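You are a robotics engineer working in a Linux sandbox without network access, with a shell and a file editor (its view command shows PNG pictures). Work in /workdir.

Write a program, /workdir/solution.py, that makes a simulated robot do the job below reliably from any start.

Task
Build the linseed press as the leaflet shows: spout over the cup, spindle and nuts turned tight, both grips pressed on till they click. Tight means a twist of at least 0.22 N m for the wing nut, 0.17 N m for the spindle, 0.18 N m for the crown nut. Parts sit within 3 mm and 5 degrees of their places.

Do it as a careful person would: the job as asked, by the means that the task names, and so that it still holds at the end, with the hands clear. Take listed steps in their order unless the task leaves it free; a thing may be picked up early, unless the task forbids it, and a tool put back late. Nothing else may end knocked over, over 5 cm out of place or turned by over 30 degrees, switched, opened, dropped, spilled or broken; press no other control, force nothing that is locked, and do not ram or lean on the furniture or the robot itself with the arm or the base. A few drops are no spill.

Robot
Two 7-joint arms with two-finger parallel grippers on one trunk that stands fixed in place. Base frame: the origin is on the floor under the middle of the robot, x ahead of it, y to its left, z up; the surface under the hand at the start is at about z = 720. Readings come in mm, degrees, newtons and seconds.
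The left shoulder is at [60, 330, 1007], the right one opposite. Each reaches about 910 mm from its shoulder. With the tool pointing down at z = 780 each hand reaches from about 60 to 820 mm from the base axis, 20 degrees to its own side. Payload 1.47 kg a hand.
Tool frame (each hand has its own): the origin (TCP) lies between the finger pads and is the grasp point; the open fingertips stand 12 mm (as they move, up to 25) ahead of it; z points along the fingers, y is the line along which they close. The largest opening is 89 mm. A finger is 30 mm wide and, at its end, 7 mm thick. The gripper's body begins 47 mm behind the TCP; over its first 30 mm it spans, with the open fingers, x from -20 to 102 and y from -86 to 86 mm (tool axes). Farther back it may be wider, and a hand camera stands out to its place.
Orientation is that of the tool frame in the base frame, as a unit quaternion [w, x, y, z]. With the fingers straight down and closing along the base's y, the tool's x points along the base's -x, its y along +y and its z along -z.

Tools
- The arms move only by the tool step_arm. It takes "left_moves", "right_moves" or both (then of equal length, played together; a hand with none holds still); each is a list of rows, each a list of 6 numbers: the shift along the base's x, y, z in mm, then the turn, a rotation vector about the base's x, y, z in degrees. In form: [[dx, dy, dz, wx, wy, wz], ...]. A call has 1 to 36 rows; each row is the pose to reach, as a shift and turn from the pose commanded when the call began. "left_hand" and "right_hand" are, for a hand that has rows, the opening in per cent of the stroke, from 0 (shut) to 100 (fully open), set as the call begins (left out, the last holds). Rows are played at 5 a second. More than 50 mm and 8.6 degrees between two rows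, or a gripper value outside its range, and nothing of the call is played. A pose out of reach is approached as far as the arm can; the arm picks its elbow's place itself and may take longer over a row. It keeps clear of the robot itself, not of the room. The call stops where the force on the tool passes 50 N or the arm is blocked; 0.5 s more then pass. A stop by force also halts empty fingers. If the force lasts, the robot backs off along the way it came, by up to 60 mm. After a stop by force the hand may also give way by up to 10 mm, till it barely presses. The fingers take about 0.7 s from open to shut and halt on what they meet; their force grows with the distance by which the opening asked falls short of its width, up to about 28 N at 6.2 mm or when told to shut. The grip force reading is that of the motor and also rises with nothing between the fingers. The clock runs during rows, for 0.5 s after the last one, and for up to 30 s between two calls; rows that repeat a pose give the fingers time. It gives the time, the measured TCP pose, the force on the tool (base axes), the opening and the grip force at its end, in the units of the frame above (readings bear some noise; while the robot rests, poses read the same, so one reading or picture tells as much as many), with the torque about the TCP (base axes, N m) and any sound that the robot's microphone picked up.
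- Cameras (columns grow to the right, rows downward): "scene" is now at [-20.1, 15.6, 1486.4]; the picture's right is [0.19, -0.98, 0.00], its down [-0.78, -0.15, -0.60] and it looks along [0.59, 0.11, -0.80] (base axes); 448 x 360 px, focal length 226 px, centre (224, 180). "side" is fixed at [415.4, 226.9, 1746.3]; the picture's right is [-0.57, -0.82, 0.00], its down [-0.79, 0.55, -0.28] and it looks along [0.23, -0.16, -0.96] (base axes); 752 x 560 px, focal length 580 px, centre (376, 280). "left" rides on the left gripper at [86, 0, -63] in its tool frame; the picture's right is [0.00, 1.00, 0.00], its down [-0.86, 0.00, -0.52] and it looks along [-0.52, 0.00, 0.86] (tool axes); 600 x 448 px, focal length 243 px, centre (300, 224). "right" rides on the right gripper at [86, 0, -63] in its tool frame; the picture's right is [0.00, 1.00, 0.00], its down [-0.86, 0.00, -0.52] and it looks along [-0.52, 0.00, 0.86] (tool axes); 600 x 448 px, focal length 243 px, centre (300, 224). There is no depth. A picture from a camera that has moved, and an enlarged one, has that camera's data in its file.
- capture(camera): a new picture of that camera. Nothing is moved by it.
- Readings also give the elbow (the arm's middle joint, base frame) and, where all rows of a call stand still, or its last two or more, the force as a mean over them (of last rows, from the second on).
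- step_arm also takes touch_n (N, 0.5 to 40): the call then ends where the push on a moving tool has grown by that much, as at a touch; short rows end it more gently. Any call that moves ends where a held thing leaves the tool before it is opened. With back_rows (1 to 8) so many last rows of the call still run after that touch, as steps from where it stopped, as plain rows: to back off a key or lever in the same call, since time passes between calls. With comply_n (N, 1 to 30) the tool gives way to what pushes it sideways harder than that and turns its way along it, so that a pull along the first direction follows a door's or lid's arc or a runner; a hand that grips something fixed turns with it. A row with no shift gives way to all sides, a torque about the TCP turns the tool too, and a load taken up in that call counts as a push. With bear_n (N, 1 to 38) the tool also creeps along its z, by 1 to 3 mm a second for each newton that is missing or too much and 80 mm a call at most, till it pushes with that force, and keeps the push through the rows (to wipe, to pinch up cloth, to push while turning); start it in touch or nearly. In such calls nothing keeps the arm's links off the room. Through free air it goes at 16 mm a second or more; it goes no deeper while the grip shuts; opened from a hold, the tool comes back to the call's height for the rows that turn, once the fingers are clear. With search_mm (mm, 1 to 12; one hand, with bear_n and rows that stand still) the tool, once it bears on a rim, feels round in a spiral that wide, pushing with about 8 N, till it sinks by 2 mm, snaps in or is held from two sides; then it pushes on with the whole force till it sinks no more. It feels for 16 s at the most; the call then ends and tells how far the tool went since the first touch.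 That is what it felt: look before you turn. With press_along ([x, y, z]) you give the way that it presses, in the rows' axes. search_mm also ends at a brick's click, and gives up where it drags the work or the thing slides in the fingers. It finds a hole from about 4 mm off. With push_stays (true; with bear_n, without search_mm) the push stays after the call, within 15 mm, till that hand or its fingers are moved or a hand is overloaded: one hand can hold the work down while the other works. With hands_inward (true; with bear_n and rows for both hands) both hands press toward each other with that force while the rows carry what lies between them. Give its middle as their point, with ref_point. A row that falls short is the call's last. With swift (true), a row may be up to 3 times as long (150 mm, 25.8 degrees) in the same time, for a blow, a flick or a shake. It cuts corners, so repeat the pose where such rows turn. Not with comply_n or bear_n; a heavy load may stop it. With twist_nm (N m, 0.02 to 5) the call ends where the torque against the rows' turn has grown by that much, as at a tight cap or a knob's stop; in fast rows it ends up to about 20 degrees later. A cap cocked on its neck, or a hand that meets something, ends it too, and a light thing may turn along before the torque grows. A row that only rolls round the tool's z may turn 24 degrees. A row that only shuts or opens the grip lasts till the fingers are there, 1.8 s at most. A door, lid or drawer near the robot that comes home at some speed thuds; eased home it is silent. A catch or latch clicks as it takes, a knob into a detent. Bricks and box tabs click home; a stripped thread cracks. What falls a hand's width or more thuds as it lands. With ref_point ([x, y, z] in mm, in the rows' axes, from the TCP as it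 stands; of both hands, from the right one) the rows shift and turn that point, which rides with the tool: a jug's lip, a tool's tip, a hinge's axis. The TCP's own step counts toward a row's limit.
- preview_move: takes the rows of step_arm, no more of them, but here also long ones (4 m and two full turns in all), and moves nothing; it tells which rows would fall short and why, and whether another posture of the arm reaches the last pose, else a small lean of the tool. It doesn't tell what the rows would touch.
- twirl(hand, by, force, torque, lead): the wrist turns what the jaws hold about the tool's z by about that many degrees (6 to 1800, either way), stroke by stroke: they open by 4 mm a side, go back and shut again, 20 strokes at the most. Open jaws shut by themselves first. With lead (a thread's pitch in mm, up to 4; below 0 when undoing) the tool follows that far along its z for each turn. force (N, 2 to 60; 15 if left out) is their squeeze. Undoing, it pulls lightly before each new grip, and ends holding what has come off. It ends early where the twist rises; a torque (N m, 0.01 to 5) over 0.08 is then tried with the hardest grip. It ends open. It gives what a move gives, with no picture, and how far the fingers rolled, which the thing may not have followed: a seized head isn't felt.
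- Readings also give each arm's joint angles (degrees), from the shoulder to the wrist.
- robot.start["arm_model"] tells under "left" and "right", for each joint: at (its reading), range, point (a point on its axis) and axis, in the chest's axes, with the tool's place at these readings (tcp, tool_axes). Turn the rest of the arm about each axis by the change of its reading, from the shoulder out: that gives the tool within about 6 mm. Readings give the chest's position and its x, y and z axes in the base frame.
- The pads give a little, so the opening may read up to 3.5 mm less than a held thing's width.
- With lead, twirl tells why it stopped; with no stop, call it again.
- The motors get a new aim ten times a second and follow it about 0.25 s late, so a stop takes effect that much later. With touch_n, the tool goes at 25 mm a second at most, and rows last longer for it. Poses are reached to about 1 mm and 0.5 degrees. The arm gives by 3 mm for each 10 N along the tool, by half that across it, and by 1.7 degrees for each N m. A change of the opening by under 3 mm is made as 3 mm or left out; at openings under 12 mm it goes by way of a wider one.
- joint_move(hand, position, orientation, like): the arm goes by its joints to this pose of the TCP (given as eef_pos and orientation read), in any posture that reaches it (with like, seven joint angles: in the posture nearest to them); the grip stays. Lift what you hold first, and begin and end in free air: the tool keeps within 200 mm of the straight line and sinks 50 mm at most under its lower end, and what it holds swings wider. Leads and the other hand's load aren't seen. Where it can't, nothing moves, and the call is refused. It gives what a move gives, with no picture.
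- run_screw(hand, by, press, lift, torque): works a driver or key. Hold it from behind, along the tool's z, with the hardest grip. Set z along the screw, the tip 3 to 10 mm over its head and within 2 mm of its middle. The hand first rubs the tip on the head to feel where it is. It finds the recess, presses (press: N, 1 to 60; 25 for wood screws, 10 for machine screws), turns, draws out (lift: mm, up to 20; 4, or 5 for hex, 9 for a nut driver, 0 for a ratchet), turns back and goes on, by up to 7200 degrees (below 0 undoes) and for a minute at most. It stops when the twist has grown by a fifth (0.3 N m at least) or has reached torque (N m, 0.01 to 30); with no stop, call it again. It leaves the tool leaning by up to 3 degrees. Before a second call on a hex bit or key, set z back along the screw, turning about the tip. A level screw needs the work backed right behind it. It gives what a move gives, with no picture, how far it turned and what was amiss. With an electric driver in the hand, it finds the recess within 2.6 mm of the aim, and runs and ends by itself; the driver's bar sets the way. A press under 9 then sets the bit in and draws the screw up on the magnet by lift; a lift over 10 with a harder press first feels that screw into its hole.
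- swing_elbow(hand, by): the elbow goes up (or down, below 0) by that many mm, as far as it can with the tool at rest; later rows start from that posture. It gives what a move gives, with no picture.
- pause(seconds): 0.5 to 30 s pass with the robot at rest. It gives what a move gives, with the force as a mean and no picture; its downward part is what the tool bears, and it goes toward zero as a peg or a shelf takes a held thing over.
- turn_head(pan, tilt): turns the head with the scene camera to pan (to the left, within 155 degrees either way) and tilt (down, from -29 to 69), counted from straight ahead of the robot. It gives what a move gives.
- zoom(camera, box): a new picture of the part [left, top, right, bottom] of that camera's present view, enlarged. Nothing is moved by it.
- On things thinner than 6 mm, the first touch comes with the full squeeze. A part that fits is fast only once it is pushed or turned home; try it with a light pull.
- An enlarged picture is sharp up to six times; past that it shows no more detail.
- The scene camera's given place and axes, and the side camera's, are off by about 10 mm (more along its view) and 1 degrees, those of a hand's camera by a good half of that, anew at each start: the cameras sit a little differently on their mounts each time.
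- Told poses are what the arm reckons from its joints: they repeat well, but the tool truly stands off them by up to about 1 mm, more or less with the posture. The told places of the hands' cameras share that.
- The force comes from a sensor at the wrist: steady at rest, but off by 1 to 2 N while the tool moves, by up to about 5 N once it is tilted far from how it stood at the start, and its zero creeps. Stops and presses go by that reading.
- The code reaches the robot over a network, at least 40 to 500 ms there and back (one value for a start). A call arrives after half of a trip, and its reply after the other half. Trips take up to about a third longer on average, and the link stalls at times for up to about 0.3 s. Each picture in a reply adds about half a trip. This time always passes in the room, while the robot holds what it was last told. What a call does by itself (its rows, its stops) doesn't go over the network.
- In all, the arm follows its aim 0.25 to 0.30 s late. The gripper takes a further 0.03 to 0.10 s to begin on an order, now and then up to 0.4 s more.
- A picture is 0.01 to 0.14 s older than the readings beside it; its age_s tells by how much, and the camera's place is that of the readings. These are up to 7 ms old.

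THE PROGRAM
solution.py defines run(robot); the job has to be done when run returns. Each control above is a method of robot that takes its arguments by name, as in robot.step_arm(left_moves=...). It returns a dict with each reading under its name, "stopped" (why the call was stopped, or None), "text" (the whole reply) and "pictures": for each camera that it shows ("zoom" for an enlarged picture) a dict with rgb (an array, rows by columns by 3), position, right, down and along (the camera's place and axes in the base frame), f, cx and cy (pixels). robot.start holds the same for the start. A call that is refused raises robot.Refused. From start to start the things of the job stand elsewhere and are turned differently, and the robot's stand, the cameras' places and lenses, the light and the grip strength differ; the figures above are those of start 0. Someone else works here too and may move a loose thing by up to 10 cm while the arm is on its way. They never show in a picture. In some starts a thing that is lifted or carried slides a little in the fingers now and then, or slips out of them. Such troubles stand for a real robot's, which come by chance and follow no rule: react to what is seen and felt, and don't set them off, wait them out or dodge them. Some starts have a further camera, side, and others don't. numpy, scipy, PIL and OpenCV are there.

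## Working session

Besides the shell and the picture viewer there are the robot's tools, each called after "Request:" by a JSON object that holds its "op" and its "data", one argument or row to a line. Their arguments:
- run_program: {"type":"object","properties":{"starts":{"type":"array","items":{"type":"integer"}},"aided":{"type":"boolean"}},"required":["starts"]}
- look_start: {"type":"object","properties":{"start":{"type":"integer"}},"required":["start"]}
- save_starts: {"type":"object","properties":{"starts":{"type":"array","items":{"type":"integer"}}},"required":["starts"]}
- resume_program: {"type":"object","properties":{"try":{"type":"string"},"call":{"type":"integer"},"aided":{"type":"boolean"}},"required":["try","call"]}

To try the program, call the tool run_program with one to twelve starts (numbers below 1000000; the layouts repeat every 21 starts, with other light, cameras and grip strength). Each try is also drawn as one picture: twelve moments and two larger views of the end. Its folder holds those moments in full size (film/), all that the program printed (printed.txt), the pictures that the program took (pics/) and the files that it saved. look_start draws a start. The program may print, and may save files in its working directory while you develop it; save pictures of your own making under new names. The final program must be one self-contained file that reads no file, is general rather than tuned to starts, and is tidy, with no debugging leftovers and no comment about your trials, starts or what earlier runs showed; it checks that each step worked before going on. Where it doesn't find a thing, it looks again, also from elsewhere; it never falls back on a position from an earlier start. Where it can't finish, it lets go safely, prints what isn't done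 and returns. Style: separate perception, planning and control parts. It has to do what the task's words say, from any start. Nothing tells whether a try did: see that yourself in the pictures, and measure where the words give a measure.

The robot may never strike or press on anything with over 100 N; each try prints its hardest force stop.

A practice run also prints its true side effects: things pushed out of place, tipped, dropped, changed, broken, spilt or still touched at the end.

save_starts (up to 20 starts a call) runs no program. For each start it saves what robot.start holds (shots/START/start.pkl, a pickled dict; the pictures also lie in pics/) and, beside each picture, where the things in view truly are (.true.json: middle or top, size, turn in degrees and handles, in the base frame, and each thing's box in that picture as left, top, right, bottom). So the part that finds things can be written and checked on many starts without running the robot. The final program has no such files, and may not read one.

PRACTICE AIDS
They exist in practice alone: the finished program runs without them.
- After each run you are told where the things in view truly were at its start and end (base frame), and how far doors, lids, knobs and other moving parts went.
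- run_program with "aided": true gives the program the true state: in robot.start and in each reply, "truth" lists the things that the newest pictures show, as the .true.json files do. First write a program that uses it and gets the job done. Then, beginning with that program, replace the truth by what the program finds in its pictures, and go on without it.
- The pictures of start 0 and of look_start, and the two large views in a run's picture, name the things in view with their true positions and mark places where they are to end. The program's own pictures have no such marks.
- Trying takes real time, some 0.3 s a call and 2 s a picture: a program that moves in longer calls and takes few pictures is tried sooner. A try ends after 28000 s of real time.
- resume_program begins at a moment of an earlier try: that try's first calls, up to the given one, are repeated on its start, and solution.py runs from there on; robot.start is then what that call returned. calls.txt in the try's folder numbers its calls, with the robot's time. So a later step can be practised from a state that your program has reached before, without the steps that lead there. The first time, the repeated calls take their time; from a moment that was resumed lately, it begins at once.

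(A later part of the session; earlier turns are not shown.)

```bash
cd /workdir && cat src/l_fitter.py src/m_job.py dev/hooks.py dev/run.py
```

```text
# =============================================================================
# Control: fitting a part to the press
# =============================================================================

class Fitter:
    """Puts parts in, screws or presses them home, and checks that they sit."""

    def __init__(self, hands):
        self.hands, self.scene = hands, hands.scene

    def read_turn(self, step):
        """Finds how the guide of this step stands turned."""
        carrier, shape = step.carrier(self.scene), step.turned
        views = self.hands.two_views(apply(carrier.pose, shape.middle), shape.radius + 8, carrier)
        rough = [fit for view in views
                 for fit in sweep(view, shape, [carrier.pose @ turn(z=angle) for angle in range(0, 180, 4)], 2.5, keep=4)]
        fit = max((refine_in_all(views, shape, fit.pose, (1, 1, 1, 0, 0, 5)) for fit in rough), key=lambda fit: fit.score)
        carrier.pose = frame(carrier.pose[:3, 3], fit.pose)

    def line_up(self, step):
        """Looks at the held part and its guide. Gives the pose that the part is to have."""
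        hands, scene, load = self.hands, self.scene, self.hands.load
        hands.look_in_hand()
        length, angle = distance(load.in_hand, inverse(load.grasp.pose))
        if length > 5 or angle > 8:
            raise Trouble(f"the {step.kind.name} has slid in the fingers")
        guide = step.guide_pose(scene)
        view = hands.arm.eye.close_up(apply(guide, step.guide.surface[::20]), 5,
                                      scene.blockers(step.carrier(scene)) + [load.blocker])
        turning = {BASE.shape: 1.5, RODS: 0.6, BAR.shape: 1.5}.get(step.guide, 0)
        fit = follow(view, step.guide, guide, 5, (1.5, 1.5, 0.4, 0, 0, turning))
        if fit.sure:
            return fit.pose @ step.seat
        if fit.points > 60 and fit.score < 0.45 and not load.tries:
            hands.find_press()
            raise Trouble(f"the place for the {step.kind.name} is not clearly seen")
        return guide @ step.seat

    def lower(self, step, seat):
        """Lowers the held part into its seat, feeling for the way in. Tells how far over the seat it ends."""
        hands, arm = self.hands, self.hands.arm
        goal = hands.load.tool_for(seat, step.period)
        floor = step.short if step.drops else -4

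        def height():
            return arm.pose[2, 3] - goal[2, 3]

        def sink_to(level, stride):
            stopped = arm.move(shift(z=level) @ goal, stride, touch_n=4)
            hands.watch(None)
            return stopped

        hands.watch(arm.move(shift(z=step.entry + 5) @ goal, 5, settle=2))
        stopped = sink_to(max(step.entry - 8, floor), 1.5)
        if not stopped and step.entry - 8 > step.short + 12:
            stopped = sink_to(step.short + 6, 5)
        if not stopped and step.entry - 8 > floor:
            stopped = sink_to(floor, 1.5)
        if stopped and height() > step.short + 2.5:
            arm.play(np.zeros((2, 6)), bear_n=6 if step.kind.give else 8, search_mm=3, press_along=[0, 0, -1])
            hands.watch(None)
        return height()

    def insert(self, step):
        """Brings the load onto its guide. A part with a thread stays in the fingers if they can turn it so."""
        hands, scene, arm, load = self.hands, self.scene, self.hands.arm, self.hands.load
        hover, before = shift(z=step.entry + HOVER) @ load.target, scene.base.pose
        hands.carry_over(hover)
        if not scene.look_at_press(arm.eye, [load.blocker]):
            hands.find_press()
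            raise Trouble("the base has moved")
        hands.watch(arm.move(scene.base.pose @ inverse(before) @ hover @ inverse(load.in_hand), 25, settle=2))
        seat = self.line_up(step)
        clicks, height = hands.link.clicks, self.lower(step, seat)
        clicked = step.snaps and hands.link.clicks > clicks
        if not clicked and not step.short - 4.5 < height < step.short + 3:
            raise Trouble(f"the {step.kind.name} does not go into its place")
        thing, held = load.thing, load.grasp.pose
        standing = frame(seat[:3, 3] + (0 if step.drops or clicked else step.short) * Z,
                         turn(z=yaw(load.pose) if step.thread else yaw(seat)))
        if step.thread and lean(held) > 176 and norm(held[:2, 3]) < 1.5 and load.grasp.width == step.kind.holds[0].width:
            hands.load = None
        else:
            hands.let_go(40)
        thing.pose = standing
        scene.built.append(thing)
        return clicked or not (step.thread or step.snaps)

    def reach_for(self, thing, poses, opening, costs=0.0):
        """Brings the fingers, so far open, over a part of the press and looks. Gives the best of the tool poses."""
        hands, scene, rise = self.hands, self.scene, shift(z=35)
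        costs = costs + np.where(hand_clear(poses, (opening,), scene.terrain(without=thing)), 0, np.inf)
        rated = {side: costs + arm.chain.solve(poses)[1] + arm.chain.solve(rise @ poses)[1] + 2 * (arm is not hands.arm)
                 for side, arm in hands.arms.items()}
        side = min(rated, key=lambda side: rated[side].min())
        if not np.isfinite(rated[side].min()):
            raise Trouble(f"no hand can get over the {thing.kind.name}")
        arm, goal, top = hands.use(side), poses[rated[side].argmin()], thing.kind.shape.high[2] * Z
        hands.travel(arm, rise @ goal)
        view = arm.eye.close_up(thing.points[::20], 10, scene.blockers(thing))
        fit = follow(view, thing.kind.shape, thing.pose, 6, (2, 2, 1.5, 1.5, 1.5, 5 * bool(thing.kind.period)))
        arm.open_to(opening)
        return moved(goal, apply(fit.pose, top) - apply(thing.pose, top)) if fit.sure else goal

    def new_grip(self, thread, centre):
        """Opens the fingers, turns them back round the part, and shuts them upright with the TCP at centre."""
        hands, arm = self.hands, self.hands.arm
        arm.open_to(thread.opening)
        hands.watch(arm.roll(-thread.stroke if thread.stroke == 180 else arm.roll_left - thread.stroke))
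        arm.aim = arm.pose
        hands.watch(arm.move(frame(centre, rotation(swing(arm.aim[:3, 2], -Z)) @ arm.aim[:3, :3]), settle=1))
        arm.open_to(0)

    def tighten(self, thread):
        """Turns on in small steps while the twist rises. Tells the twist that two readings bore out."""
        arm, twists = self.hands.arm, [0.0]
        while len(twists) < 22 and min(twists[-2:]) < thread.aim and (len(twists) < 8 or max(twists) > 0.14):
            self.hands.watch(arm.roll(3))
            twists.append(arm.twist)
        return sorted(twists)[-2]

    def screw(self, step):
        """Turns the part down its thread, stroke by stroke, until it is tight."""
        hands, thing, thread, hold = self.hands, self.scene.built[-1], step.thread, step.kind.holds[0]
        if not -4.5 < hands.arm.width - hold.width < 2:
            poses = fingertips_at(apply(thing.pose, (hold.span[0] + 1.5) * Z), hold.width, yaw(thing.pose) + np.array(hold.turns))
            goal = self.reach_for(thing, poses, thread.opening)
            hands.arm.move(goal, 5, settle=1, touch_n=5)
            hands.arm.open_to(0)
        arm, travel = hands.arm, thing.pose[2, 3] - step.seat_pose(self.scene)[2, 3]
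        top, turned, twist = arm.pose[2, 3], 0.0, 0.0
        while twist < 1.25 * thread.enough and turned * thread.pitch < 360 * (travel + 4):
            if not -4.5 < arm.width - hold.width < 6:
                raise Trouble(f"the {step.kind.name} is not properly between the fingers")
            stroke, before = max(arm.roll_left, 10), arm.roll_left
            sink = np.clip(arm.aim[2, 3] - top + travel, 0, thread.pitch * stroke / 360)
            stopped = arm.roll(stroke, stride=14, twist_nm=0.2, **(dict(sink=sink) if turned else dict(bear_n=3)))
            turned += max(before - arm.roll_left, 20)
            centre = np.append(arm.pose[:2, 3], top - min(turned * thread.pitch / 360, travel))
            thing.pose = frame((*thing.pose[:2, 3], step.seat_pose(self.scene)[2, 3] + travel + centre[2] - top), turn(z=yaw(arm.pose)))
            if stopped and arm.roll_left < 70:
                self.new_grip(thread, centre)
            if stopped:
                twist = max(twist, self.tighten(thread))
            if twist < 1.25 * thread.enough and arm.roll_left < 110:
                self.new_grip(thread, centre)
        if twist < 1.1 * thread.enough:
            raise Trouble(f"the {step.kind.name} does not come tight")
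        thing.pose = frame(step.seat_pose(self.scene)[:3, 3], turn(z=yaw(arm.pose)))
        arm.open_to(thread.opening + 10)
        arm.rise(40, settle=1)

    def press(self, step):
        """Presses the part down its pin with the shut fingertips until it clicks."""
        hands, thing = self.hands, self.scene.built[-1]
        leans, angles = (0, 15, -15, 30), range(0, 360, 30)
        poses = fingertips_at(apply(thing.pose, thing.kind.shape.high[2] * Z), 0, angles, leans)
        goal = self.reach_for(thing, poses, 0, 0.2 * np.abs(np.repeat(leans, len(angles))))
        arm, clicks = hands.arm, hands.link.clicks
        hands.watch(arm.move(shift(z=8) @ goal, 10))
        arm.move(shift(z=-step.short - 4) @ goal, 1.5, touch_n=4)
        while hands.link.clicks == clicks and arm.aim[2, 3] > goal[2, 3] - step.short - 20 and not arm.rise(-2, settle=1):
            pass
        arm.move(shift(z=35) @ goal, 10, opening=None)
        arm.open_to(50)
        if hands.link.clicks == clicks:
            raise Trouble(f"the {step.kind.name} has not clicked")
        thing.pose = step.seat_pose(self.scene)

    def check(self, step):
        """Makes sure that the part sits in its place, with a look from the hand and more looks if need be."""
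        hands, scene, thing, kind = self.hands, self.scene, self.scene.built[-1], step.kind
        view = hands.arm.eye.close_up(thing.points[::20], 10, scene.blockers(thing))
        turns = range(-30, 31, 10) if step.thread and kind.period else (0,)
        fit = follow(view, kind.shape, thing.pose, 5, (2, 2, 2, 1.5, 1.5, 4 * bool(kind.period)), turns)
        height = step.height_of(fit.pose, scene)
        if fit.sure and height is not None and abs(height - 1) < 3.5:
            return
        scene.built.pop()
        try:
            seen = hands.examine(kind, thing.pose[:3, 3], [thing.pose, fit.pose, shift(z=step.short or 4) @ thing.pose])
        finally:
            scene.built.append(thing)
        height = seen and step.height_of(seen.pose, scene)
        if (fit.score > 0.35 and not seen) or (height is not None and abs(height - 1) < 3.5):
            return
        if height is None or not (step.thread or step.snaps):
            scene.lose(thing)
        else:
            thing.pose = seen.pose
        raise Trouble(f"the {kind.name} does not sit in its place")


# =============================================================================
# Control: the job
# =============================================================================

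ATTEMPTS = 9  # for each step


class Job:
    """Goes through the leaflet step by step, and looks and tries again after any trouble."""

    def __init__(self, robot):
        self.hands = Hands(robot)
        self.scene = self.hands.scene
        self.fitter = Fitter(self.hands)
        self.done = 0

    def persist(self, action, *arguments):
        for attempt in range(ATTEMPTS):
            try:
                if attempt:
                    self.hands.back_off()
                return action(*arguments)
            except Trouble:
                if attempt == ATTEMPTS - 1:
                    raise

    def find_lost(self, step):
        """Seeks what has slipped or is gone. The part for this step may have dropped onto its guide."""
        hands, scene = self.hands, self.scene
        while scene.lost and not hands.load:
            kind, near = scene.lost[0]
            seat, thing = step.seat_pose(scene), None
            if kind is step.kind and norm((near - seat[:3, 3])[:2]) < 25:
                guesses = [shift(z=height) @ seat @ turn(z=angle) for height in {0, step.short}
                           for angle in range(0, kind.period if step.thread and kind.period else 1, 15)]
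                thing = hands.examine(kind, seat[:3, 3], guesses)
            thing = thing or hands.search(kind, near)
            scene.lost.pop(0)
            height = thing and step.height_of(thing.pose, scene)
            if kind is step.kind and height is not None and -4 < height < (0 if step.drops else step.short) + 4.5:
                thing.pose = frame(seat[:3, 3] + max(height - 1, 0) * Z * bool(step.thread or step.snaps),
                                   turn(z=yaw(thing.pose if step.thread else seat)))
                scene.built.append(thing)
            elif thing:
                scene.add(thing)

    def free(self, things):
        """Does something to make one of these parts easier to take. Tells whether there was anything to do."""
        hands = self.hands
        if any(hands.move_aside(thing) for thing in things):
            return True
        for thing in things:
            gaps = [(np.linalg.norm(other.points[::20, :2] - thing.middle[:2], axis=1).min() - thing.kind.shape.radius, other)
                    for other in self.scene.loose if other is not thing and other.kind.holds]
            if any(hands.move_aside(other) for gap, other in sorted(gaps, key=lambda entry: entry[0]) if gap < 25):
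                return True
        return any(hands.draw_near(thing) for thing in things if thing.kind.period == 180 or 60 < lean(thing.pose) < 120)

    def fetch(self, step):
        """Gets a part for this step into a hand, with a grasp that suits its seat."""
        hands, scene = self.hands, self.scene
        for turn_number in range(5):
            things = [thing for thing in scene.loose if thing.kind is step.kind]
            if not things:
                scene.lost.append((step.kind, scene.base.middle))
            if scene.lost:
                raise Trouble(f"the {step.kind.name} has to be sought")
            plans = [(hands.plan(thing, step.site(scene)), thing) for thing in things]
            plan, thing = min(((plan, thing) for plan, thing in plans if plan), key=lambda entry: entry[0].cost, default=(None, None))
            easy = plan and (turn_number or plan.cost < 18 + 0.1 * lean(thing.pose))
            if easy or (plan and not hands.move_aside(thing)):
                return hands.take(thing, plan)
            if not plan and not self.free(things):
                break
        raise Trouble(f"there is no way to take the {step.kind.name}")

    def attempt(self, step):
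        hands, scene, fitter = self.hands, self.scene, self.fitter
        load, home = hands.load, False
        if load:
            load.tries += 1
            if load.thing.kind is not step.kind or load.tries > 2 or not load.aim_at(step.site(scene), scene.terrain()):
                hands.put_aside()
        self.find_lost(step)
        if len(scene.built) == self.done:
            if not hands.load:
                if step.turned:
                    fitter.read_turn(step)
                self.fetch(step)
            home = fitter.insert(step)
        if step.thread:
            fitter.screw(step)
        elif step.snaps and not home:
            fitter.press(step)
        fitter.check(step)

    def do(self, step):
        self.persist(self.attempt, step)
        self.done += 1

    def prepare(self):
        self.hands.survey(first=True)
        if not self.scene.base:
            raise Trouble("the base is nowhere to be seen")

    def clear_off(self):
        """Lets go safely of anything held and takes both hands away."""
        hands = self.hands
        if hands.load:
            hands.put_aside()
        hands.park(hands.arm)
        for arm in hands.arms.values():
            hands.park(arm)

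    def run(self):
        try:
            if not self.scene.base:
                self.prepare()
            for step in STEPS[self.done:]:
                self.do(step)
            print("The press is built.")
        except Trouble as trouble:
            print(f"Stopped because {trouble}. Not fitted:", ", ".join(step.kind.name for step in STEPS[self.done:]))
            self.hands.back_off()
        try:
            self.persist(self.clear_off)
        except Trouble as trouble:
            print(f"The hands could not be taken away because {trouble}.")


def run(robot):
    Job(robot).run()


# ---------------- development hooks (not part of the final program) ----------------
import pickle, time, os, json, traceback, sys
np.set_printoptions(precision=2, suppress=True, linewidth=220)
_log = open("log.txt", "w", buffering=1)
CALLS = [0]
def LOG(*a):
    print(f"[{CALLS[0]}]", *a, file=_log)
class Spy:
    def __init__(s, robot, start=None):
        s._r = robot; s.start = start or robot.start; s.Refused = robot.Refused; s.truth = None; s.side = 'left'
    def __getattr__(s, name):
        f = getattr(s._r, name)
        def g(**k):
            CALLS[0] += 1
            try: r = f(**k)
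            except s.Refused as e:
                CALLS[0] -= 1; LOG(name, 'REFUSED', e); raise
            if r.get('truth'): s.truth = r['truth']
            if 't' in r and name not in ('zoom', 'capture'):
                h = k.get('hand') or ('left' if 'left_moves' in k else 'right' if 'right_moves' in k else s.side); s.side = h
                kk = {a: b for a, b in k.items() if not a.endswith('_moves') and a not in ('orientation', 'like', 'hand')}
                rows = k.get(h + '_moves')
                extra = [l for l in r['text'].split('\n') if not re.match(r'(t:|left_|right_|chest|head pan|truth|stopped|(left|right) joints allow)', l)]
                LOG(f"{r['t']:.1f}", name, h[0], f"{len(rows)}x{np.array(rows[-1])}" if rows else '', {a: (np.round(b, 1).tolist() if not isinstance(b, (str, bool)) else b) for a, b in kk.items()} or '',
                    '->', r[h + '_eef_pos'], 'F', r[h + '_contact_force'], *(('M', r[h + '_moment']) if norm(r[h + '_moment']) > .15 else ()), 'w', r[h + '_gripper_width'], *(('gf', r[h + '_gripper_force']) if h + '_hand' in k else ()),
                    np.round(r[h + '_joint angles']).astype(int).tolist() if name == 'joint_move' or r['stopped'] else '', 'STOP ' + r['stopped'].replace('the commanded pose is now the measured one', '').replace('the force on the tool changed by as much as was asked', 'touch').replace('stopped ', '') if r['stopped'] else '', ' | '.join(extra)[:400])
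            return r
        return g
def DRAW(view, items, label='', gamma=.7):
    im = np.ascontiguousarray((255 * (view.rgb[..., ::-1] / 255.) ** gamma).astype(np.uint8))
    for shape, pose in items:
        o = Outline(view, shape, pose)
        if not len(o): continue
        for p, s in zip(o.pixels, o.agreement()):
            cv2.circle(im, tuple(np.round(p * 8).astype(int)), 7, (0, 255, 0) if s > .5 else (0, 0, 255), -1, cv2.LINE_AA, 3)
    cv2.putText(im, f"{CALLS[0]} {label}", (5, 18), 0, .55, (0, 255, 255), 2)
    os.makedirs('dbg', exist_ok=True)
    cv2.imwrite(f"dbg/{CALLS[0]:04d}_{label.split(':')[0].replace(' ', '_')}.jpg", im, [cv2.IMWRITE_JPEG_QUALITY, 88])
KIND = {k.name: k for k in KINDS}
def dump_scene(sc):
    return dict(base=sc.base.pose if sc.base else None, built=[(t.kind.name, t.pose) for t in sc.built], loose=[(t.kind.name, t.pose, t.score) for t in sc.loose], unknown=sc.unknown, lost=[(k.name, p) for k, p in sc.lost])
def load_scene(d):
    sc = Scene(); sc.base = Thing(BASE, d['base']); sc.built = [Thing(KIND[n], p) for n, p in d['built']]
    sc.loose = [Thing(KIND[n], p, s) for n, p, s in d['loose']]; sc.unknown = d['unknown']; sc.lost = [(KIND[n], p) for n, p in d.get('lost', [])]; return sc

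def _wrap_fit(name):
    f = globals()[name]
    def g(views, shape, pose, *a, **k):
        DEPTH[0] += 1
        try: fit = f(views, shape, pose, *a, **k)
        finally: DEPTH[0] -= 1
        caller = sys._getframe(1).f_code.co_name
        if not DEPTH[0] and caller not in ('sight', 'score_in', 'calibrate'):
            vs = views if isinstance(views, list) else [views]
            sh = shape.shape if isinstance(shape, Kind) else shape
            nm = next((k_.name for k_ in KINDS if k_.shape is sh), 'guide')
            if name == 'identify':
                LOG('  FIT identify', nm, 'spot', pose, *((f'{fit.score:.2f} n={fit.points}', 'mid', apply(fit.pose, sh.middle), 'lean %.0f' % lean(fit.pose)) if fit else ('NONE',)))
                for i, v in enumerate(vs): DRAW(v, [(sh, fit.pose)] if fit else [], f'identify{i} {nm}: {fit and round(fit.score, 2)}')
                return fit
            p0 = pose @ a[0] if name == 'sight_in_hand' else (pose[0] if isinstance(pose, list) else pose)
            d = apply(fit.pose, sh.middle) - apply(p0, sh.middle); w = rotation_vector(fit.pose @ inverse(p0))
            LOG('  FIT', caller, nm, f'{fit.score:.2f} n={fit.points}', 'at', fit.pose[:3, 3].round(1), 'd', d.round(1), 'w', w.round(1), *(('yaw %.1f' % yaw(fit.pose),) if name == 'refine_in_all' else ()))
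            if name != 'refine_in_all': DRAW(vs[0], [(sh, fit.pose)], f'{caller} {nm}: {fit.score:.2f}')
        return fit
    globals()[name] = g
DEPTH = [0]
for _n in ('refine', 'locate', 'sight_in_hand', 'follow', 'identify', 'refine_in_all'): _wrap_fit(_n)
_plan = plan_transfer
def plan_transfer(kind, *a, **k):
    t = time.process_time(); p = _plan(kind, *a, **k)
    LOG('PLAN', kind.name, f'{time.process_time()-t:.1f}s', p and (p.side, round(float(p.cost), 1), 'lean', round(180 - lean(p.source @ p.grasp.pose)), round(180 - lean(p.target @ p.grasp.pose)), 'tcp', p.grasp.pose[:3, 3].round().tolist(), 'w', p.grasp.width, 'from', p.source[:3, 3].round().tolist(), 'to', p.target[:3, 3].round().tolist(), round(lean(p.target)), float(p.pick_opening), float(p.release_opening)))
    return p
def _log_result(cls, name, fmt):
    f = getattr(cls, name)
    def g(self, *a, **k):
        r = f(self, *a, **k); LOG('  ' + name.upper(), fmt(self, r, *a)); return r
    setattr(cls, name, g)
_log_result(Fitter, 'lower', lambda s, r, step, seat: f'{r:.1f} (short {step.short})')
_log_result(Fitter, 'tighten', lambda s, r, t: f'{r:.2f}')
_log_result(Scene, 'hints', lambda s, r, *a: [p.round().tolist() for p in r[:5]])
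_log_result(Scene, 'take_stock', lambda s, r, *a: {k.name: n for k, n in s.missing().items()})
_log_result(Eye, 'calibrate', lambda s, r: f'{r:.2f}')
_T = Trouble.__init__
TROUBLES = []
def _ti(self, *a):
    LOG('TROUBLE', *a); TROUBLES.append(f'{CALLS[0]}:' + ' '.join(str(a[0]).replace('the ', '').split()[:4])); _T(self, *a)
Trouble.__init__ = _ti
_do = Job.do
class Enough(BaseException): pass
def checkpoint(job):
    h = job.hands; l = h.load
    pickle.dump(dict(scene=dump_scene(job.scene), mounts={s: a_.eye.mount for s, a_ in h.arms.items()}, aims={s: a_.aim for s, a_ in h.arms.items()}, start=ORIG[0], calls=CALLS[0], done=job.done, arm=h.arm.side,
                     load=l and (l.thing.kind.name, l.thing.pose, l.in_hand, l.grasp.pose, l.grasp.width, l.target, l.opening, l.tries)), open(f'ck_{CALLS[0]}.pkl', 'wb'))
def _do2(self, step, *a, **k):
    JOB[0] = self; checkpoint(self)
    LOG('=========== STEP', self.done, step.kind.name, 'cpu %.0f' % time.process_time(), 'wall %.0f' % (time.time() - T0))
    if self.done >= CFG.get('until', 99): raise Enough()
    return _do(self, step, *a, **k)
Job.do = _do2
_back = Hands.back_off
def _back2(self):
    if JOB[0]: checkpoint(JOB[0])
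    if len(TROUBLES) > CFG.get('troubles', 12): raise Enough()
    return _back(self)
Hands.back_off = _back2
CFG = json.load(open('/workdir/dev/cfg.json')); ORIG = [None]; JOB = [None]; T0 = time.time()
def run(robot):
    ck = pickle.load(open('/workdir/runs/' + CFG['resume'], 'rb')) if CFG.get('resume') else None
    ORIG[0] = ck['start'] if ck else dict(robot.start)
    spy = Spy(robot, ORIG[0]); job = JOB[0] = Job(spy); h = job.hands
    try:
        if ck:
            CALLS[0] = ck['calls']; job.scene.__dict__.update(load_scene(ck['scene']).__dict__)
            job.done = ck.get('done', len(job.scene.built)); h.arm = h.arms[ck.get('arm', 'right')]
            for s, a in h.arms.items(): a.eye.mount = ck['mounts'][s]
            CALLS[0] += 1; h.link.readings = robot.pause(seconds=0.5)
            for s, a in h.arms.items(): a.aim = ck['aims'][s] if 'aims' in ck else a.pose
            if ck.get('load'):
                n, p, ih, gp, gw, tg, op, tr = ck['load']
                h.load = Load(h.arm, Thing(KIND[n], p), Transfer(0, h.arm.side, Grasp(gp, gw), p, 0, tg, op), ih); h.load.tries = tr
            if CFG.get('back'): h.back_off()
        if CFG.get('script'): exec(open('/workdir/dev/' + CFG['script']).read(), dict(globals(), job=job, hands=h, scene=job.scene, robot=spy))
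        else: job.run()
    except Enough: pass
    except Exception:
        LOG(traceback.format_exc()); print(traceback.format_exc()[-150:])
    checkpoint(job)
    print('done', job.done, 'calls', CALLS[0], 'cpu %.0f' % time.process_time(), 'wall %.0f' % (time.time() - T0), TROUBLES)
```

```bash
cd /workdir && N=70 W=230 ./lg 026_start5 640 800
```

```text
[640] 1195.6 s r 5x[43.01 29.54 -0.43 0. 0. 0.42] -> [595.6 43.7 989.8] F [0.3 -0.3 -1.1] w 26.4 
[641] FIT look_in_hand crown nut 0.77 n=283 at [595.2 43.4 960.8] d [-0.3 -0.2 0.7] w [0.1 0.1 -0.]
[642] FIT line_up guide 0.50 n=161 at [593.4 42.4 849.2] d [-2. -0.9 0.7] w [0. 0. 0.]
[643] 1198.8 s r 6x[-1.79 -0.7 -15.03 -0.07 -0.09 0.] -> [593.6 42.7 974.9] F [0.4 0.0 -1.0] w 26.4 
[644] 1201.5 s r 9x[-0. 0. -13.] {touch_n: 4} -> [593.7 42.7 963.7] F [-0.3 -0.7 2.4] w 26.4 
[645] 1203.1 s r 6x[-0. 0. -8.4] {touch_n: 4} -> [593.7 42.7 963.7] F [0.1 -0.3 -0.1] w 26.4 [35 39 0 63 0 78 -6] STOP touch; the commanded pose now lies on the rows line as far along as the tool got 
[645] LOWER 6.3 (short 6.3)
[646] 1206.2 s r 11x[0. 0. -0. 0. 0. -145.8] {twist_nm: 0.2 bear_n: 3} -> [593.3 41.9 963.6] F [-3.2 -3.1 2.3] w 26.4 
[647] 1207.8 s r 1x[0. 0. 0.] {hand: 45.0} -> [593.2 41.8 963.7] F [0.6 -0.2 -0.2] w 40.0 gf 0.0 
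[648] 1211.9 s r 16x[0. 0. -0. 0.87 0.66 273.5] -> [594.0 42.1 961.7] F [0.5 -0.1 -0.5] w 40.0 
[649] 1213.1 s r 2x[-0.7 -0.2 1.61 0.46 -0.05 -0.] -> [592.6 42.9 963.8] F [0.3 -0.3 -0.3] w 40.0 
[650] 1214.5 s r 1x[0. 0. 0.] {hand: 0.0} -> [592.7 42.4 963.6] F [-0.5 -2.1 -0.2] w 26.8 gf 22.6 
[651] 1219.2 s r 19x[0. 0. -0.74 0. 0. -265.7] {twist_nm: 0.2} -> [593.2 41.9 963.1] F [0.9 -2.8 -0.6] w 26.4 
[652] 1220.4 s r 1x[0. 0. 0.] {hand: 45.0} -> [593.0 42.8 963.4] F [0.6 -0.3 -0.4] w 40.0 gf 0.1 
[653] 1224.3 s r 15x[0. 0. -0. -0. -0. 266.] -> [593.4 42.4 963.9] F [0.6 -0.4 -0.3] w 40.0 
[654] 1225.5 s r 2x[-0.2 -0.5 -1.29 -0.21 0.25 -0.] -> [593.0 42.3 961.9] F [0.6 -0.2 -0.4] w 40.0 
[655] 1226.9 s r 1x[0. 0. 0.] {hand: 0.0} -> [593.0 42.0 961.9] F [0.1 -1.0 -0.4] w 26.4 gf 23.3 
[656] 1231.8 s r 20x[0. 0. -0.74 -0. -0. -266.7] {twist_nm: 0.2} -> [593.2 42.1 961.0] F [0.7 -0.4 -0.3] w 26.4 
[657] 1233.0 s r 1x[0. 0. 0.] {hand: 45.0} -> [593.2 42.1 961.1] F [0.6 -0.3 -0.2] w 39.6 gf 0.0 
[658] 1236.9 s r 15x[0. 0. -0. 0. 0. 267.1] -> [593.6 41.6 960.9] F [0.4 -0.4 -0.6] w 39.6 
[659] 1238.1 s r 2x[-0.4 0.5 1.01 -0.02 -0.23 0.] -> [592.3 42.0 962.3] F [0.5 -0.2 -0.4] w 39.6 
[660] 1239.6 s r 1x[0. 0. 0.] {hand: 0.0} -> [592.4 42.2 962.3] F [0.3 0.2 -0.5] w 26.4 gf 22.9 
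[661] 1244.4 s r 20x[0. 0. -0.74 -0. -0. -266.6] {twist_nm: 0.2} -> [593.1 41.3 961.8] F [1.5 -2.1 -0.4] w 26.4 
[662] 1245.6 s r 1x[0. 0. 0.] {hand: 45.0} -> [592.3 42.4 961.7] F [0.7 -0.2 -0.4] w 39.6 gf 0.1 
[663] 1249.5 s r 15x[0. 0. -0. -0. 0. 266.] -> [591.7 43.4 961.1] F [0.6 -0.2 -0.6] w 39.6 
[664] 1250.7 s r 2x[1.4 -2.1 0.11 0.01 0.11 -0.] -> [593.7 40.4 961.5] F [0.6 -0.2 -0.4] w 39.6 
[665] 1252.1 s r 1x[0. 0. 0.] {hand: 0.0} -> [593.7 42.0 962.1] F [2.3 2.2 -0.3] w 26.8 gf 22.7 
[666] 1256.9 s r 20x[0. 0. -0.74 0. -0. -266.5] {twist_nm: 0.2} -> [593.4 42.8 961.6] F [1.3 4.1 0.0] M [0.16 0.06 0.04] w 26.8 
[667] 1258.5 s r 1x[0. 0. 0.] {hand: 45.0} -> [593.5 42.8 961.5] F [0.4 -0.2 -0.2] w 39.6 gf 0.1 
[668] 1262.5 s r 15x[0. 0. -0. 0. 0. 267.3] -> [593.6 40.0 960.3] F [0.4 -0.3 -0.2] w 39.6 
[669] 1263.7 s r 2x[-0.2 2.8 0.2 0.01 0.11 0.] -> [593.9 43.7 960.9] F [0.5 -0.4 -0.4] w 39.6 
[670] 1265.2 s r 1x[0. 0. 0.] {hand: 0.0} -> [593.5 42.0 961.0] F [-1.2 -2.9 0.2] w 26.8 gf 22.7 
[671] 1270.0 s r 20x[0. 0. -0.74 0. 0. -266.2] {twist_nm: 0.2} -> [593.2 42.5 960.2] F [-1.3 -3.9 -0.4] w 26.8 
[672] 1271.2 s r 1x[0. 0. 0.] {hand: 45.0} -> [593.2 43.8 960.2] F [0.3 -0.3 -0.4] w 39.6 gf 0.1 
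[673] 1275.2 s r 15x[0. 0. -0. 0. -0. 266.] -> [593.5 43.3 960.2] F [0.2 -0.4 -0.3] w 39.6 
[674] 1276.5 s r 2x[-0.3 -0.8 -0.4 -0.12 -0.1 -0.] -> [593.5 42.2 960.6] F [0.3 -0.2 -0.4] w 39.6 
[675] 1277.7 s r 1x[0. 0. 0.] {hand: 0.0} -> [593.4 42.0 960.6] F [0.1 -1.0 -0.3] w 26.8 gf 22.9 
[676] 1282.3 s r 19x[0. 0. -0.74 -0. 0. -265.9] {twist_nm: 0.2} -> [593.4 42.6 959.8] F [0.8 -0.1 0.4] w 26.8 
[677] 1283.5 s r 1x[0. 0. 0.] {hand: 45.0} -> [593.3 42.4 959.3] F [0.6 0.0 -0.3] w 39.6 gf 0.0 
[678] 1287.4 s r 15x[0. 0. -0. -0. -0. 265.6] -> [593.6 42.5 959.4] F [0.7 -0.2 -0.5] w 39.6 
[679] 1288.6 s r 2x[-0.2 0.1 -0.3] -> [593.6 42.3 959.3] F [0.5 -0.3 -0.8] w 39.6 
[680] 1289.8 s r 1x[0. 0. 0.] {hand: 0.0} -> [593.6 42.3 959.3] F [0.6 -0.3 -0.6] w 26.4 gf 22.9 
[681] 1294.5 s r 19x[0. 0. -0.74 0. 0. -265.6] {twist_nm: 0.2} -> [593.4 42.5 958.6] F [-0.1 -1.2 -0.4] w 26.4 
[682] 1295.7 s r 1x[0. 0. 0.] {hand: 45.0} -> [593.4 42.5 958.7] F [0.5 -0.5 -0.4] w 39.6 gf 0.1 
[683] 1299.5 s r 15x[0. 0. -0. -0. -0. 265.8] -> [592.7 42.0 958.3] F [0.4 -0.1 -0.8] w 39.6 
[684] 1300.7 s r 2x[0.7 0.5 0.1 0.21 -0.25 0.] -> [593.4 43.1 958.2] F [0.5 -0.3 -0.6] w 39.6 
[685] 1302.0 s r 1x[0. 0. 0.] {hand: 0.0} -> [593.3 42.1 958.0] F [-1.1 -2.9 0.1] w 26.4 gf 23.2 
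[686] 1305.2 s r 19x[0. 0. -0.74 -0. -0. -265.7] {twist_nm: 0.2} -> [594.7 42.8 957.7] F [0.5 -0.3 -0.4] w 26.4 [34 39 2 63 -1 78 18] STOP the torque grew by the amount asked; 
[687] 1306.2 s r 1x[0. 0. -0. -0.01 -0.01 -3.] -> [594.8 42.8 957.7] F [0.6 -0.6 -0.7] w 26.4 
[688] 1307.2 s r 1x[0. 0. -0. -0.01 -0.01 -3.] -> [594.8 42.7 957.7] F [0.3 -0.6 -0.4] w 26.4 
[689] 1308.2 s r 1x[0. 0. -0. -0.01 -0.01 -3.] -> [594.8 42.6 957.7] F [0.6 -0.4 -0.8] w 26.4 
[690] 1309.3 s r 1x[0. 0. -0. -0.01 -0.01 -3.] -> [594.9 42.5 957.7] F [0.4 -0.4 -0.6] M [0.03 0.05 0.14] w 26.4 
[691] 1310.3 s r 1x[0. 0. -0. -0.01 -0.01 -3.] -> [595.0 42.5 957.7] F [0.7 -0.7 -0.5] M [0.07 0.07 0.22] w 26.4 
[692] 1311.3 s r 1x[0. 0. -0. -0.01 -0.01 -3.] -> [595.0 42.4 957.7] F [0.8 -0.6 -0.7] M [0.07 0.08 0.21] w 26.8 
[693] 1312.4 s r 1x[0. 0. -0. -0.01 -0.01 -3.] -> [595.1 42.3 957.7] F [0.7 -1.0 -0.6] M [0.06 0.03 0.3] w 26.8 
[694] 1313.4 s r 1x[0. 0. -0. -0.01 -0.01 -3.] -> [594.8 42.3 957.6] F [0.6 -3.2 0.0] M [0.07 0.06 0.28] w 26.8 
[695] 1314.4 s r 1x[0. 0. -0. -0.01 -0.01 -3.] -> [594.9 42.0 957.7] F [0.9 -2.9 -0.3] M [0.02 0.06 0.26] w 26.8 
[696] 1315.4 s r 1x[0. 0. -0. -0.01 -0.01 -3.] -> [594.5 41.9 957.6] F [-0.1 -3.0 -0.4] M [0.0 0.04 0.18] w 26.8 
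[697] 1316.4 s r 1x[0. 0. -0. -0.01 -0.01 -3.] -> [594.6 41.8 957.6] F [0.2 -3.5 -0.1] M [0.04 0.06 0.22] w 26.4 
[698] 1317.4 s r 1x[0. 0. -0. -0.01 -0.01 -3.] -> [594.7 41.7 957.6] F [0.3 -3.7 0.0] M [0.03 0.04 0.28] w 26.4 
[699] 1318.5 s r 1x[0. 0. -0. -0.01 -0.01 -3.] -> [594.5 41.8 957.6] F [0.0 -3.6 0.2] M [0.0 0.08 0.29] w 26.8 
[700] 1319.5 s r 1x[0. 0. -0. -0.01 -0.01 -3.] -> [594.6 41.6 957.5] F [0.2 -3.7 -0.1] M [0.01 0.08 0.27] w 26.8 
[701] 1320.5 s r 1x[0. 0. -0. -0.01 -0.01 -3.] -> [594.5 41.5 957.5] F [0.0 -3.4 0.0] M [-0.03 0.07 0.23] w 26.8 
[702] 1321.5 s r 1x[0. 0. -0. -0.01 -0.01 -3.] -> [594.5 41.7 957.5] F [-0.2 -3.3 -0.3] M [0.0 0.07 0.16] w 26.8 
[703] 1322.5 s r 1x[0. 0. -0. -0.01 -0.01 -3.] -> [594.3 41.7 957.5] F [-0.1 -3.0 -0.9] M [-0.02 0.02 0.15] w 26.8 
[704] 1323.6 s r 1x[0. 0. -0. -0.01 -0.01 -3.] -> [594.0 41.9 957.4] F [-0.5 -3.1 -0.5] w 26.8 
[705] 1324.6 s r 1x[0. 0. -0. -0.01 -0.01 -3.] -> [594.4 41.7 957.4] F [-2.1 -4.8 0.4] w 26.4 
[706] 1325.6 s r 1x[0. 0. -0. -0.01 -0.01 -3.] -> [594.0 41.9 957.4] F [-1.1 -3.8 0.1] w 26.4 
[707] 1326.6 s r 1x[0. 0. -0. -0.01 -0.01 -3.] -> [594.4 41.5 957.3] F [-2.2 -4.7 0.5] M [-0.03 0.08 0.2] w 26.4 
[707] TIGHTEN 0.29
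```

```bash
cd /workdir && N=12 W=330 ./lg 026_start5 325 1000 'REFUSED'; N=30 W=200 ./lg 026_start5 325 1000 'STEP|TIGHTEN'; ls runs/026_start5 | head -30
```

```text
[531] J REFUSED it found no way there; nothing moved
[726] J REFUSED it found no way there; nothing moved
[729] J REFUSED it found no way there; nothing moved
[729] J REFUSED it found no way there; nothing moved
[326] =========== STEP 13 wing nut cpu 0 wall 1
[422] TIGHTEN 0.54
[425] =========== STEP 14 wing nut cpu 2 wall 448
[519] TIGHTEN 0.60
[522] =========== STEP 15 spindle cpu 3 wall 884
[596] TIGHTEN 0.33
[599] =========== STEP 16 bar cpu 5 wall 1229
[626] =========== STEP 17 crown nut cpu 7 wall 1309
[707] TIGHTEN 0.29
[710] =========== STEP 18 grip cpu 8 wall 1743
calls.txt
ck_326.pkl
ck_425.pkl
ck_522.pkl
ck_599.pkl
ck_626.pkl
ck_710.pkl
ck_731.pkl
ck_794.pkl
ck_819.pkl
ck_844.pkl
ck_869.pkl
ck_894.pkl
ck_919.pkl
ck_944.pkl
ck_969.pkl
dbg
film
film.png
log.txt
pics
printed.txt
solution.py
```

```bash
cd /workdir && ls -l --time-style=full-iso runs/026_start5/ck_* | awk '{print $7,$9}' | sort; N=70 W=230 ./lg 026_start5 708 800; for r in runs/0*; do echo $r $(tail -1 $r/printed.txt 2>/dev/null | cut -c1-70); done | tail -22
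```

```text
16:37:36.540886223 runs/026_start5/ck_326.pkl
16:45:03.306900854 runs/026_start5/ck_425.pkl
16:52:19.589331609 runs/026_start5/ck_522.pkl
16:58:04.184137070 runs/026_start5/ck_599.pkl
16:59:24.035176040 runs/026_start5/ck_626.pkl
17:06:38.691068093 runs/026_start5/ck_710.pkl
17:07:14.435699832 runs/026_start5/ck_731.pkl
17:10:09.201319885 runs/026_start5/ck_794.pkl
17:11:44.752326480 runs/026_start5/ck_819.pkl
17:13:20.743349248 runs/026_start5/ck_844.pkl
17:14:50.211884776 runs/026_start5/ck_869.pkl
17:16:20.774146338 runs/026_start5/ck_894.pkl
17:17:48.077100074 runs/026_start5/ck_919.pkl
17:19:24.070968382 runs/026_start5/ck_944.pkl
17:20:59.888014581 runs/026_start5/ck_969.pkl
[708] 1328.3 s r 1x[0. 0. 0.] {hand: 56.3} -> [594.3 41.5 957.4] F [0.5 -0.3 -0.7] w 49.7 gf 0.0 
[709] 1329.7 s r 3x[0. 0. 40.] -> [594.1 42.4 997.6] F [0.7 -0.3 -0.7] w 49.7 
[710] FIT check crown nut 0.79 n=289 at [593.6 41.6 929.5] d [-1.5 -2.1 1.8] w [2.1 1.8 0.]
[710] =========== STEP 18 grip cpu 8 wall 1743
[711] 1332.9 J r {position: [541.0 12.3 1088.5]} -> [540.7 11.8 1087.9] F [0.3 -0.1 -1.0] w 49.7 [34 8 2 94 -2 61 7] 
[712] 1334.3 s r 3x[0. 0. 0.] -> [540.9 11.8 1088.2] F [0.1 0.0 -0.7] w 49.7 
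[714] 1336.9 J r {position: [526.1 91.7 1078.1]} -> [526.4 92.0 1078.7] F [0.6 -0.5 -1.0] w 49.7 [54 34 0 58 -32 91 -31] 
[715] 1338.5 s r 3x[0. 0. 0.] -> [526.2 92.0 1078.4] F [0.6 -0.4 -0.7] w 49.7 
[716] FIT <genexpr> bar 0.75 n=733 at [593.6 42.9 915.] d [-0.2 0.1 -1.4] w [0. 0. 0.2] yaw -19.2
[716] FIT <genexpr> bar 0.35 n=735 at [594.9 43.2 916.4] d [-0.6 -0.6 -0.1] w [0. 0. 0.2] yaw 88.8
[716] FIT <genexpr> bar 0.33 n=731 at [594.8 42.5 917.2] d [-0.4 0.8 0.8] w [0. 0. -0.1] yaw 88.5
[716] FIT <genexpr> bar 0.75 n=733 at [593.6 43. 915.] d [-0.8 0.5 -1.4] w [0. 0. 8.2] yaw 160.8
[716] FIT <genexpr> bar 0.75 n=733 at [593.6 43. 915.] d [0.8 -1.2 -1.4] w [0. 0. 0.2] yaw -19.2
[716] FIT <genexpr> bar 0.48 n=751 at [596. 45.6 913.9] d [-0.5 1.9 -2.5] w [0. 0. 7.7] yaw 156.3
[716] FIT <genexpr> bar 0.32 n=722 at [594.2 44.6 916.2] d [0.6 0.7 -0.2] w [0. 0. -1.3] yaw 111.3
[716] FIT <genexpr> bar 0.33 n=772 at [592.8 43.7 915.7] d [-0.7 -0.3 -0.8] w [0. 0. -1.7] yaw 98.9
[716] PLAN grip 0.2s (left 17.5 lean 30 60 tcp [19.0 0.0 34.0] w 23 from [771.0 290.0 732.0] to [546.0 61.0 927.0] 0 39.0 35.0)
[716] PLAN grip 0.1s None
[717] 1344.1 J r {position: [337.7 -480.0 1083.5]} -> [337.2 -479.9 1083.5] F [0.4 0.1 -0.7] w 49.7 [-36 -45 0 140 12 71 -38] 
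[718] 1345.6 s l 1x[0. 0. 0.] {hand: 100.0} -> [337.8 479.7 1083.7] F [-0.1 0.3 -0.2] w 88.8 gf 0.0 
[719] 1349.5 J l {position: [718.0 324.5 805.7]} -> [718.1 325.1 806.3] F [0.2 -0.2 -0.8] w 88.8 [-9 49 0 74 34 63 69] 
[720] 1351.3 s l 5x[50. -0.43 0.] -> [767.7 325.1 806.1] F [0.3 -0.3 -0.6] w 88.8 
[721] FIT look_at grip 0.96 n=257 at [772.2 290. 732.2] d [1.2 0.3 0.1] w [-0. -0. -0.4]
[721] FIT look_at grip 0.96 n=257 at [772.2 290.1 732.2] d [-0. 0. 0.] w [0.1 0. 0.]
[722] 1353.1 s l 2x[1.3 0.28 -15.62 0.07 0.01 -0.42] {hand: 43.9} -> [769.1 325.3 790.4] F [0.6 -0.2 -0.8] w 39.3 gf 0.1 
[723] 1355.7 s l 9x[-0. 0. -40.] {touch_n: 5} -> [769.1 325.0 750.3] F [0.6 -0.1 -0.6] w 39.3 
[724] 1357.2 s l 1x[0. 0. 0.] {hand: 0.0} -> [768.7 324.9 750.1] F [0.6 -0.3 -0.8] w 22.8 gf 23.0 
[725] 1360.0 s l 6x[0. 0. 55.] -> [769.3 324.0 804.4] F [0.4 -0.3 -1.1] w 22.8 
[726] 1361.4 s l 2x[-25. 0.2 29.92] -> [744.0 324.6 834.0] F [0.8 -0.3 -1.1] w 22.8 
[726] J REFUSED it found no way there; nothing moved
[726] TROUBLE J was refused: it found no way there; nothing moved
[727] 1365.1 J l {position: [706.3 177.6 894.8]} -> [706.5 177.5 894.6] F [0.7 -0.3 -1.0] w 22.8 [-1 32 1 102 86 52 -44] 
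[728] 1368.3 J l {position: [553.0 199.0 835.0]} -> [553.2 199.1 834.9] F [0.3 -0.4 -0.7] w 22.8 [11 11 -2 141 141 36 -160] 
[729] 1369.8 s l 3x[0. 0. 90.] -> [552.8 198.8 925.5] F [0.1 -0.4 -0.6] w 22.8 
[729] J REFUSED it found no way there; nothing moved
[729] TROUBLE J was refused: it found no way there; nothing moved
[729] J REFUSED it found no way there; nothing moved
[729] TROUBLE J was refused: it found no way there; nothing moved
[730] 1372.2 J l {position: [527.3 243.1 893.6]} -> [527.2 242.8 893.7] F [0.0 -0.2 -0.5] w 22.8 [13 -4 1 144 89 12 -102] 
[731] 1374.1 J l {position: [548.3 262.0 920.1]} -> [546.8 262.2 916.5] F [-0.4 -0.1 -0.2] w 0.0 [10 -5 6 146 58 -1 -70] STOP (left hand): the held thing left the tool; heard: thud
[731] TROUBLE the grip slipped out of the fingers
[732] 1375.3 s l 1x[0. 0. 0.] {hand: 15.8} -> [546.8 262.4 916.5] F [-0.3 0.0 -0.3] w 14.0 gf 0.1 
[733] 1376.9 s l 4x[0. 0. 35.] -> [546.5 262.5 951.3] F [0.1 0.1 -0.1] w 14.0 
[734] 1379.3 J l {position: [495.4 261.2 1013.5]} -> [495.2 261.2 1013.6] F [-0.1 -0.3 -0.2] w 14.0 [10 -20 0 135 -4 47 12] 
[735] 1380.7 s l 3x[0. 0. 0.] -> [495.3 260.9 1013.2] F [-0.1 -0.1 -0.4] w 14.0 
[736] 1382.4 s l 1x[0. 0. 0.] {hand: 100.0} -> [495.4 261.0 1013.2] F [0.0 -0.3 -0.5] w 88.8 gf 0.0 
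[740] TAKE_STOCK {grip: 1}
[740] HINTS [[527.0 303.0 720.0]]
[741] 1386.7 J l {position: [465.0 303.4 859.7]} -> [465.1 303.2 859.6] F [-0.2 0.0 -0.4] w 88.8 [7 -11 -3 156 -6 18 9] 
[742] 1388.1 s l 3x[0. 0. 0.] -> [465.1 302.9 859.7] F [-0.4 -0.1 -0.2] w 88.8 
[744] 1391.0 J l {position: [559.3 303.4 870.1]} -> [560.0 302.8 869.7] F [0.0 -0.3 -0.7] w 88.8 [2 27 0 94 1 78 2] 
[745] 1392.5 s l 3x[0. 0. 0.] -> [559.9 302.8 869.9] F [0.1 -0.3 -0.6] w 88.8 
[746] FIT identify grip spot [527.3 303.42 720.] 0.90 n=385 mid [527.72 303.14 731.55] lean 90
[747] 1396.4 J l {position: [541.0 74.6 1088.5]} -> [542.0 75.0 1087.9] F [-0.2 -0.1 -0.6] w 88.8 [24 -1 4 104 1 59 -2] 
[748] 1398.6 s l 3x[0. 0. 0.] -> [540.7 74.4 1088.0] F [-0.1 -0.2 -0.3] w 88.8 
[750] 1400.9 J l {position: [602.3 127.2 1078.1]} -> [601.8 126.2 1078.7] F [0.4 -0.7 -0.8] w 88.8 [7 19 1 80 32 84 30] 
[751] 1402.3 s l 3x[0. 0. 0.] -> [602.5 127.4 1078.3] F [0.4 -0.6 -0.8] w 88.8 
[752] FIT <genexpr> bar 0.34 n=735 at [592.9 43.2 916.8] d [-0.6 -0.4 0.4] w [0. 0. 0.1] yaw 88.9
[752] FIT <genexpr> bar 0.29 n=745 at [592.7 46.4 915.2] d [-2.9 1.7 -1.2] w [0. 0. 0.4] yaw 1.2
[752] FIT <genexpr> bar 0.34 n=733 at [593. 43.2 916.7] d [-1.7 0.4 0.3] w [0. 0. -3.9] yaw 88.9
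[752] FIT <genexpr> bar 0.36 n=751 at [592.2 39. 917.3] d [-3.8 -2.3 0.9] w [0. 0. -4.] yaw -7.2
[752] FIT <genexpr> bar 0.77 n=729 at [592.5 42.9 916.4] d [-0.2 -0.2 0.] w [0. 0. -0.2] yaw -19.3
[752] FIT <genexpr> bar 0.30 n=726 at [594.7 39.2 912.8] d [0. -2.1 -3.6] w [0. 0. 3.3] yaw 68.1
[752] FIT <genexpr> bar 0.77 n=729 at [592.6 42.9 916.4] d [-4.7 -0.6 0.] w [0. 0. 7.9] yaw 160.7
[752] FIT <genexpr> bar 0.77 n=729 at [592.5 42.9 916.5] d [-2.5 1.4 0.] w [0. 0. 11.9] yaw 160.7
[752] PLAN grip 0.1s None
[752] PLAN grip 0.1s (left 17.5 lean 60 30 tcp [-15.0 0.0 38.0] w 23 from [535.0 288.0 732.0] to [644.0 26.0 927.0] 0 39.0 35.0)
[753] 1409.6 J l {position: [518.3 322.1 801.9]} -> [518.7 322.5 802.0] F [0.6 -0.7 -0.9] w 88.8 [-23 22 1 133 80 61 -151] 
[754] 1411.1 s l 3x[0. 0. 0.] -> [518.6 322.0 801.8] F [0.5 -0.8 -0.9] w 88.8 
[755] FIT look_at grip 0.84 n=254 at [535.3 289.1 731.3] d [0.2 0.7 -0.3] w [0. -0. 0.2]
runs/012_start5 {'left': 0.85, 'right': 0.73} {} 14.1 0.2 min score 0.68
runs/012_start6 {'left': 0.75, 'right': 0.81} {} 12.9 0.2 min score 0.66
runs/012_start7 {'left': 0.82, 'right': 0.8} {} 14.0 0.2 min score 0.49
runs/012_start8 {'left': 0.68, 'right': 0.8} {} 13.7 0.2 min score 0.47
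runs/012_start9 {'left': 0.82, 'right': 0.81} {} 14.0 0.2 min score 0.52
runs/013_start0 built 2 calls 94 cpu 19
runs/014_start1 built 4 calls 211 cpu 33
runs/014_start2 built 4 calls 274 cpu 38
runs/014_start4 built 1 calls 147 cpu 31
runs/014_start5 built 13 calls 325 cpu 33
runs/015_start5 built 13 calls 368 cpu 2
runs/016_start5 built 13 calls 421 cpu 1
runs/017_start5 built 13 calls 454 cpu 1
runs/018_start5 built 13 calls 486 cpu 1
runs/019_start5 built 16 calls 530 cpu 2
runs/020_start5 built 13 calls 469 cpu 0
runs/021_start5 built 16 calls 589 cpu 1
runs/022_start5 built 14 calls 422 cpu 2
runs/023_start5 built 17 calls 636 cpu 5
runs/024_start5 built 17 calls 793 cpu 2
runs/025_start5 built 19 calls 808 cpu 4
runs/026_start5 done 18 calls 969 cpu 19 wall 2605 ['531:joint_move was refused: it',
```

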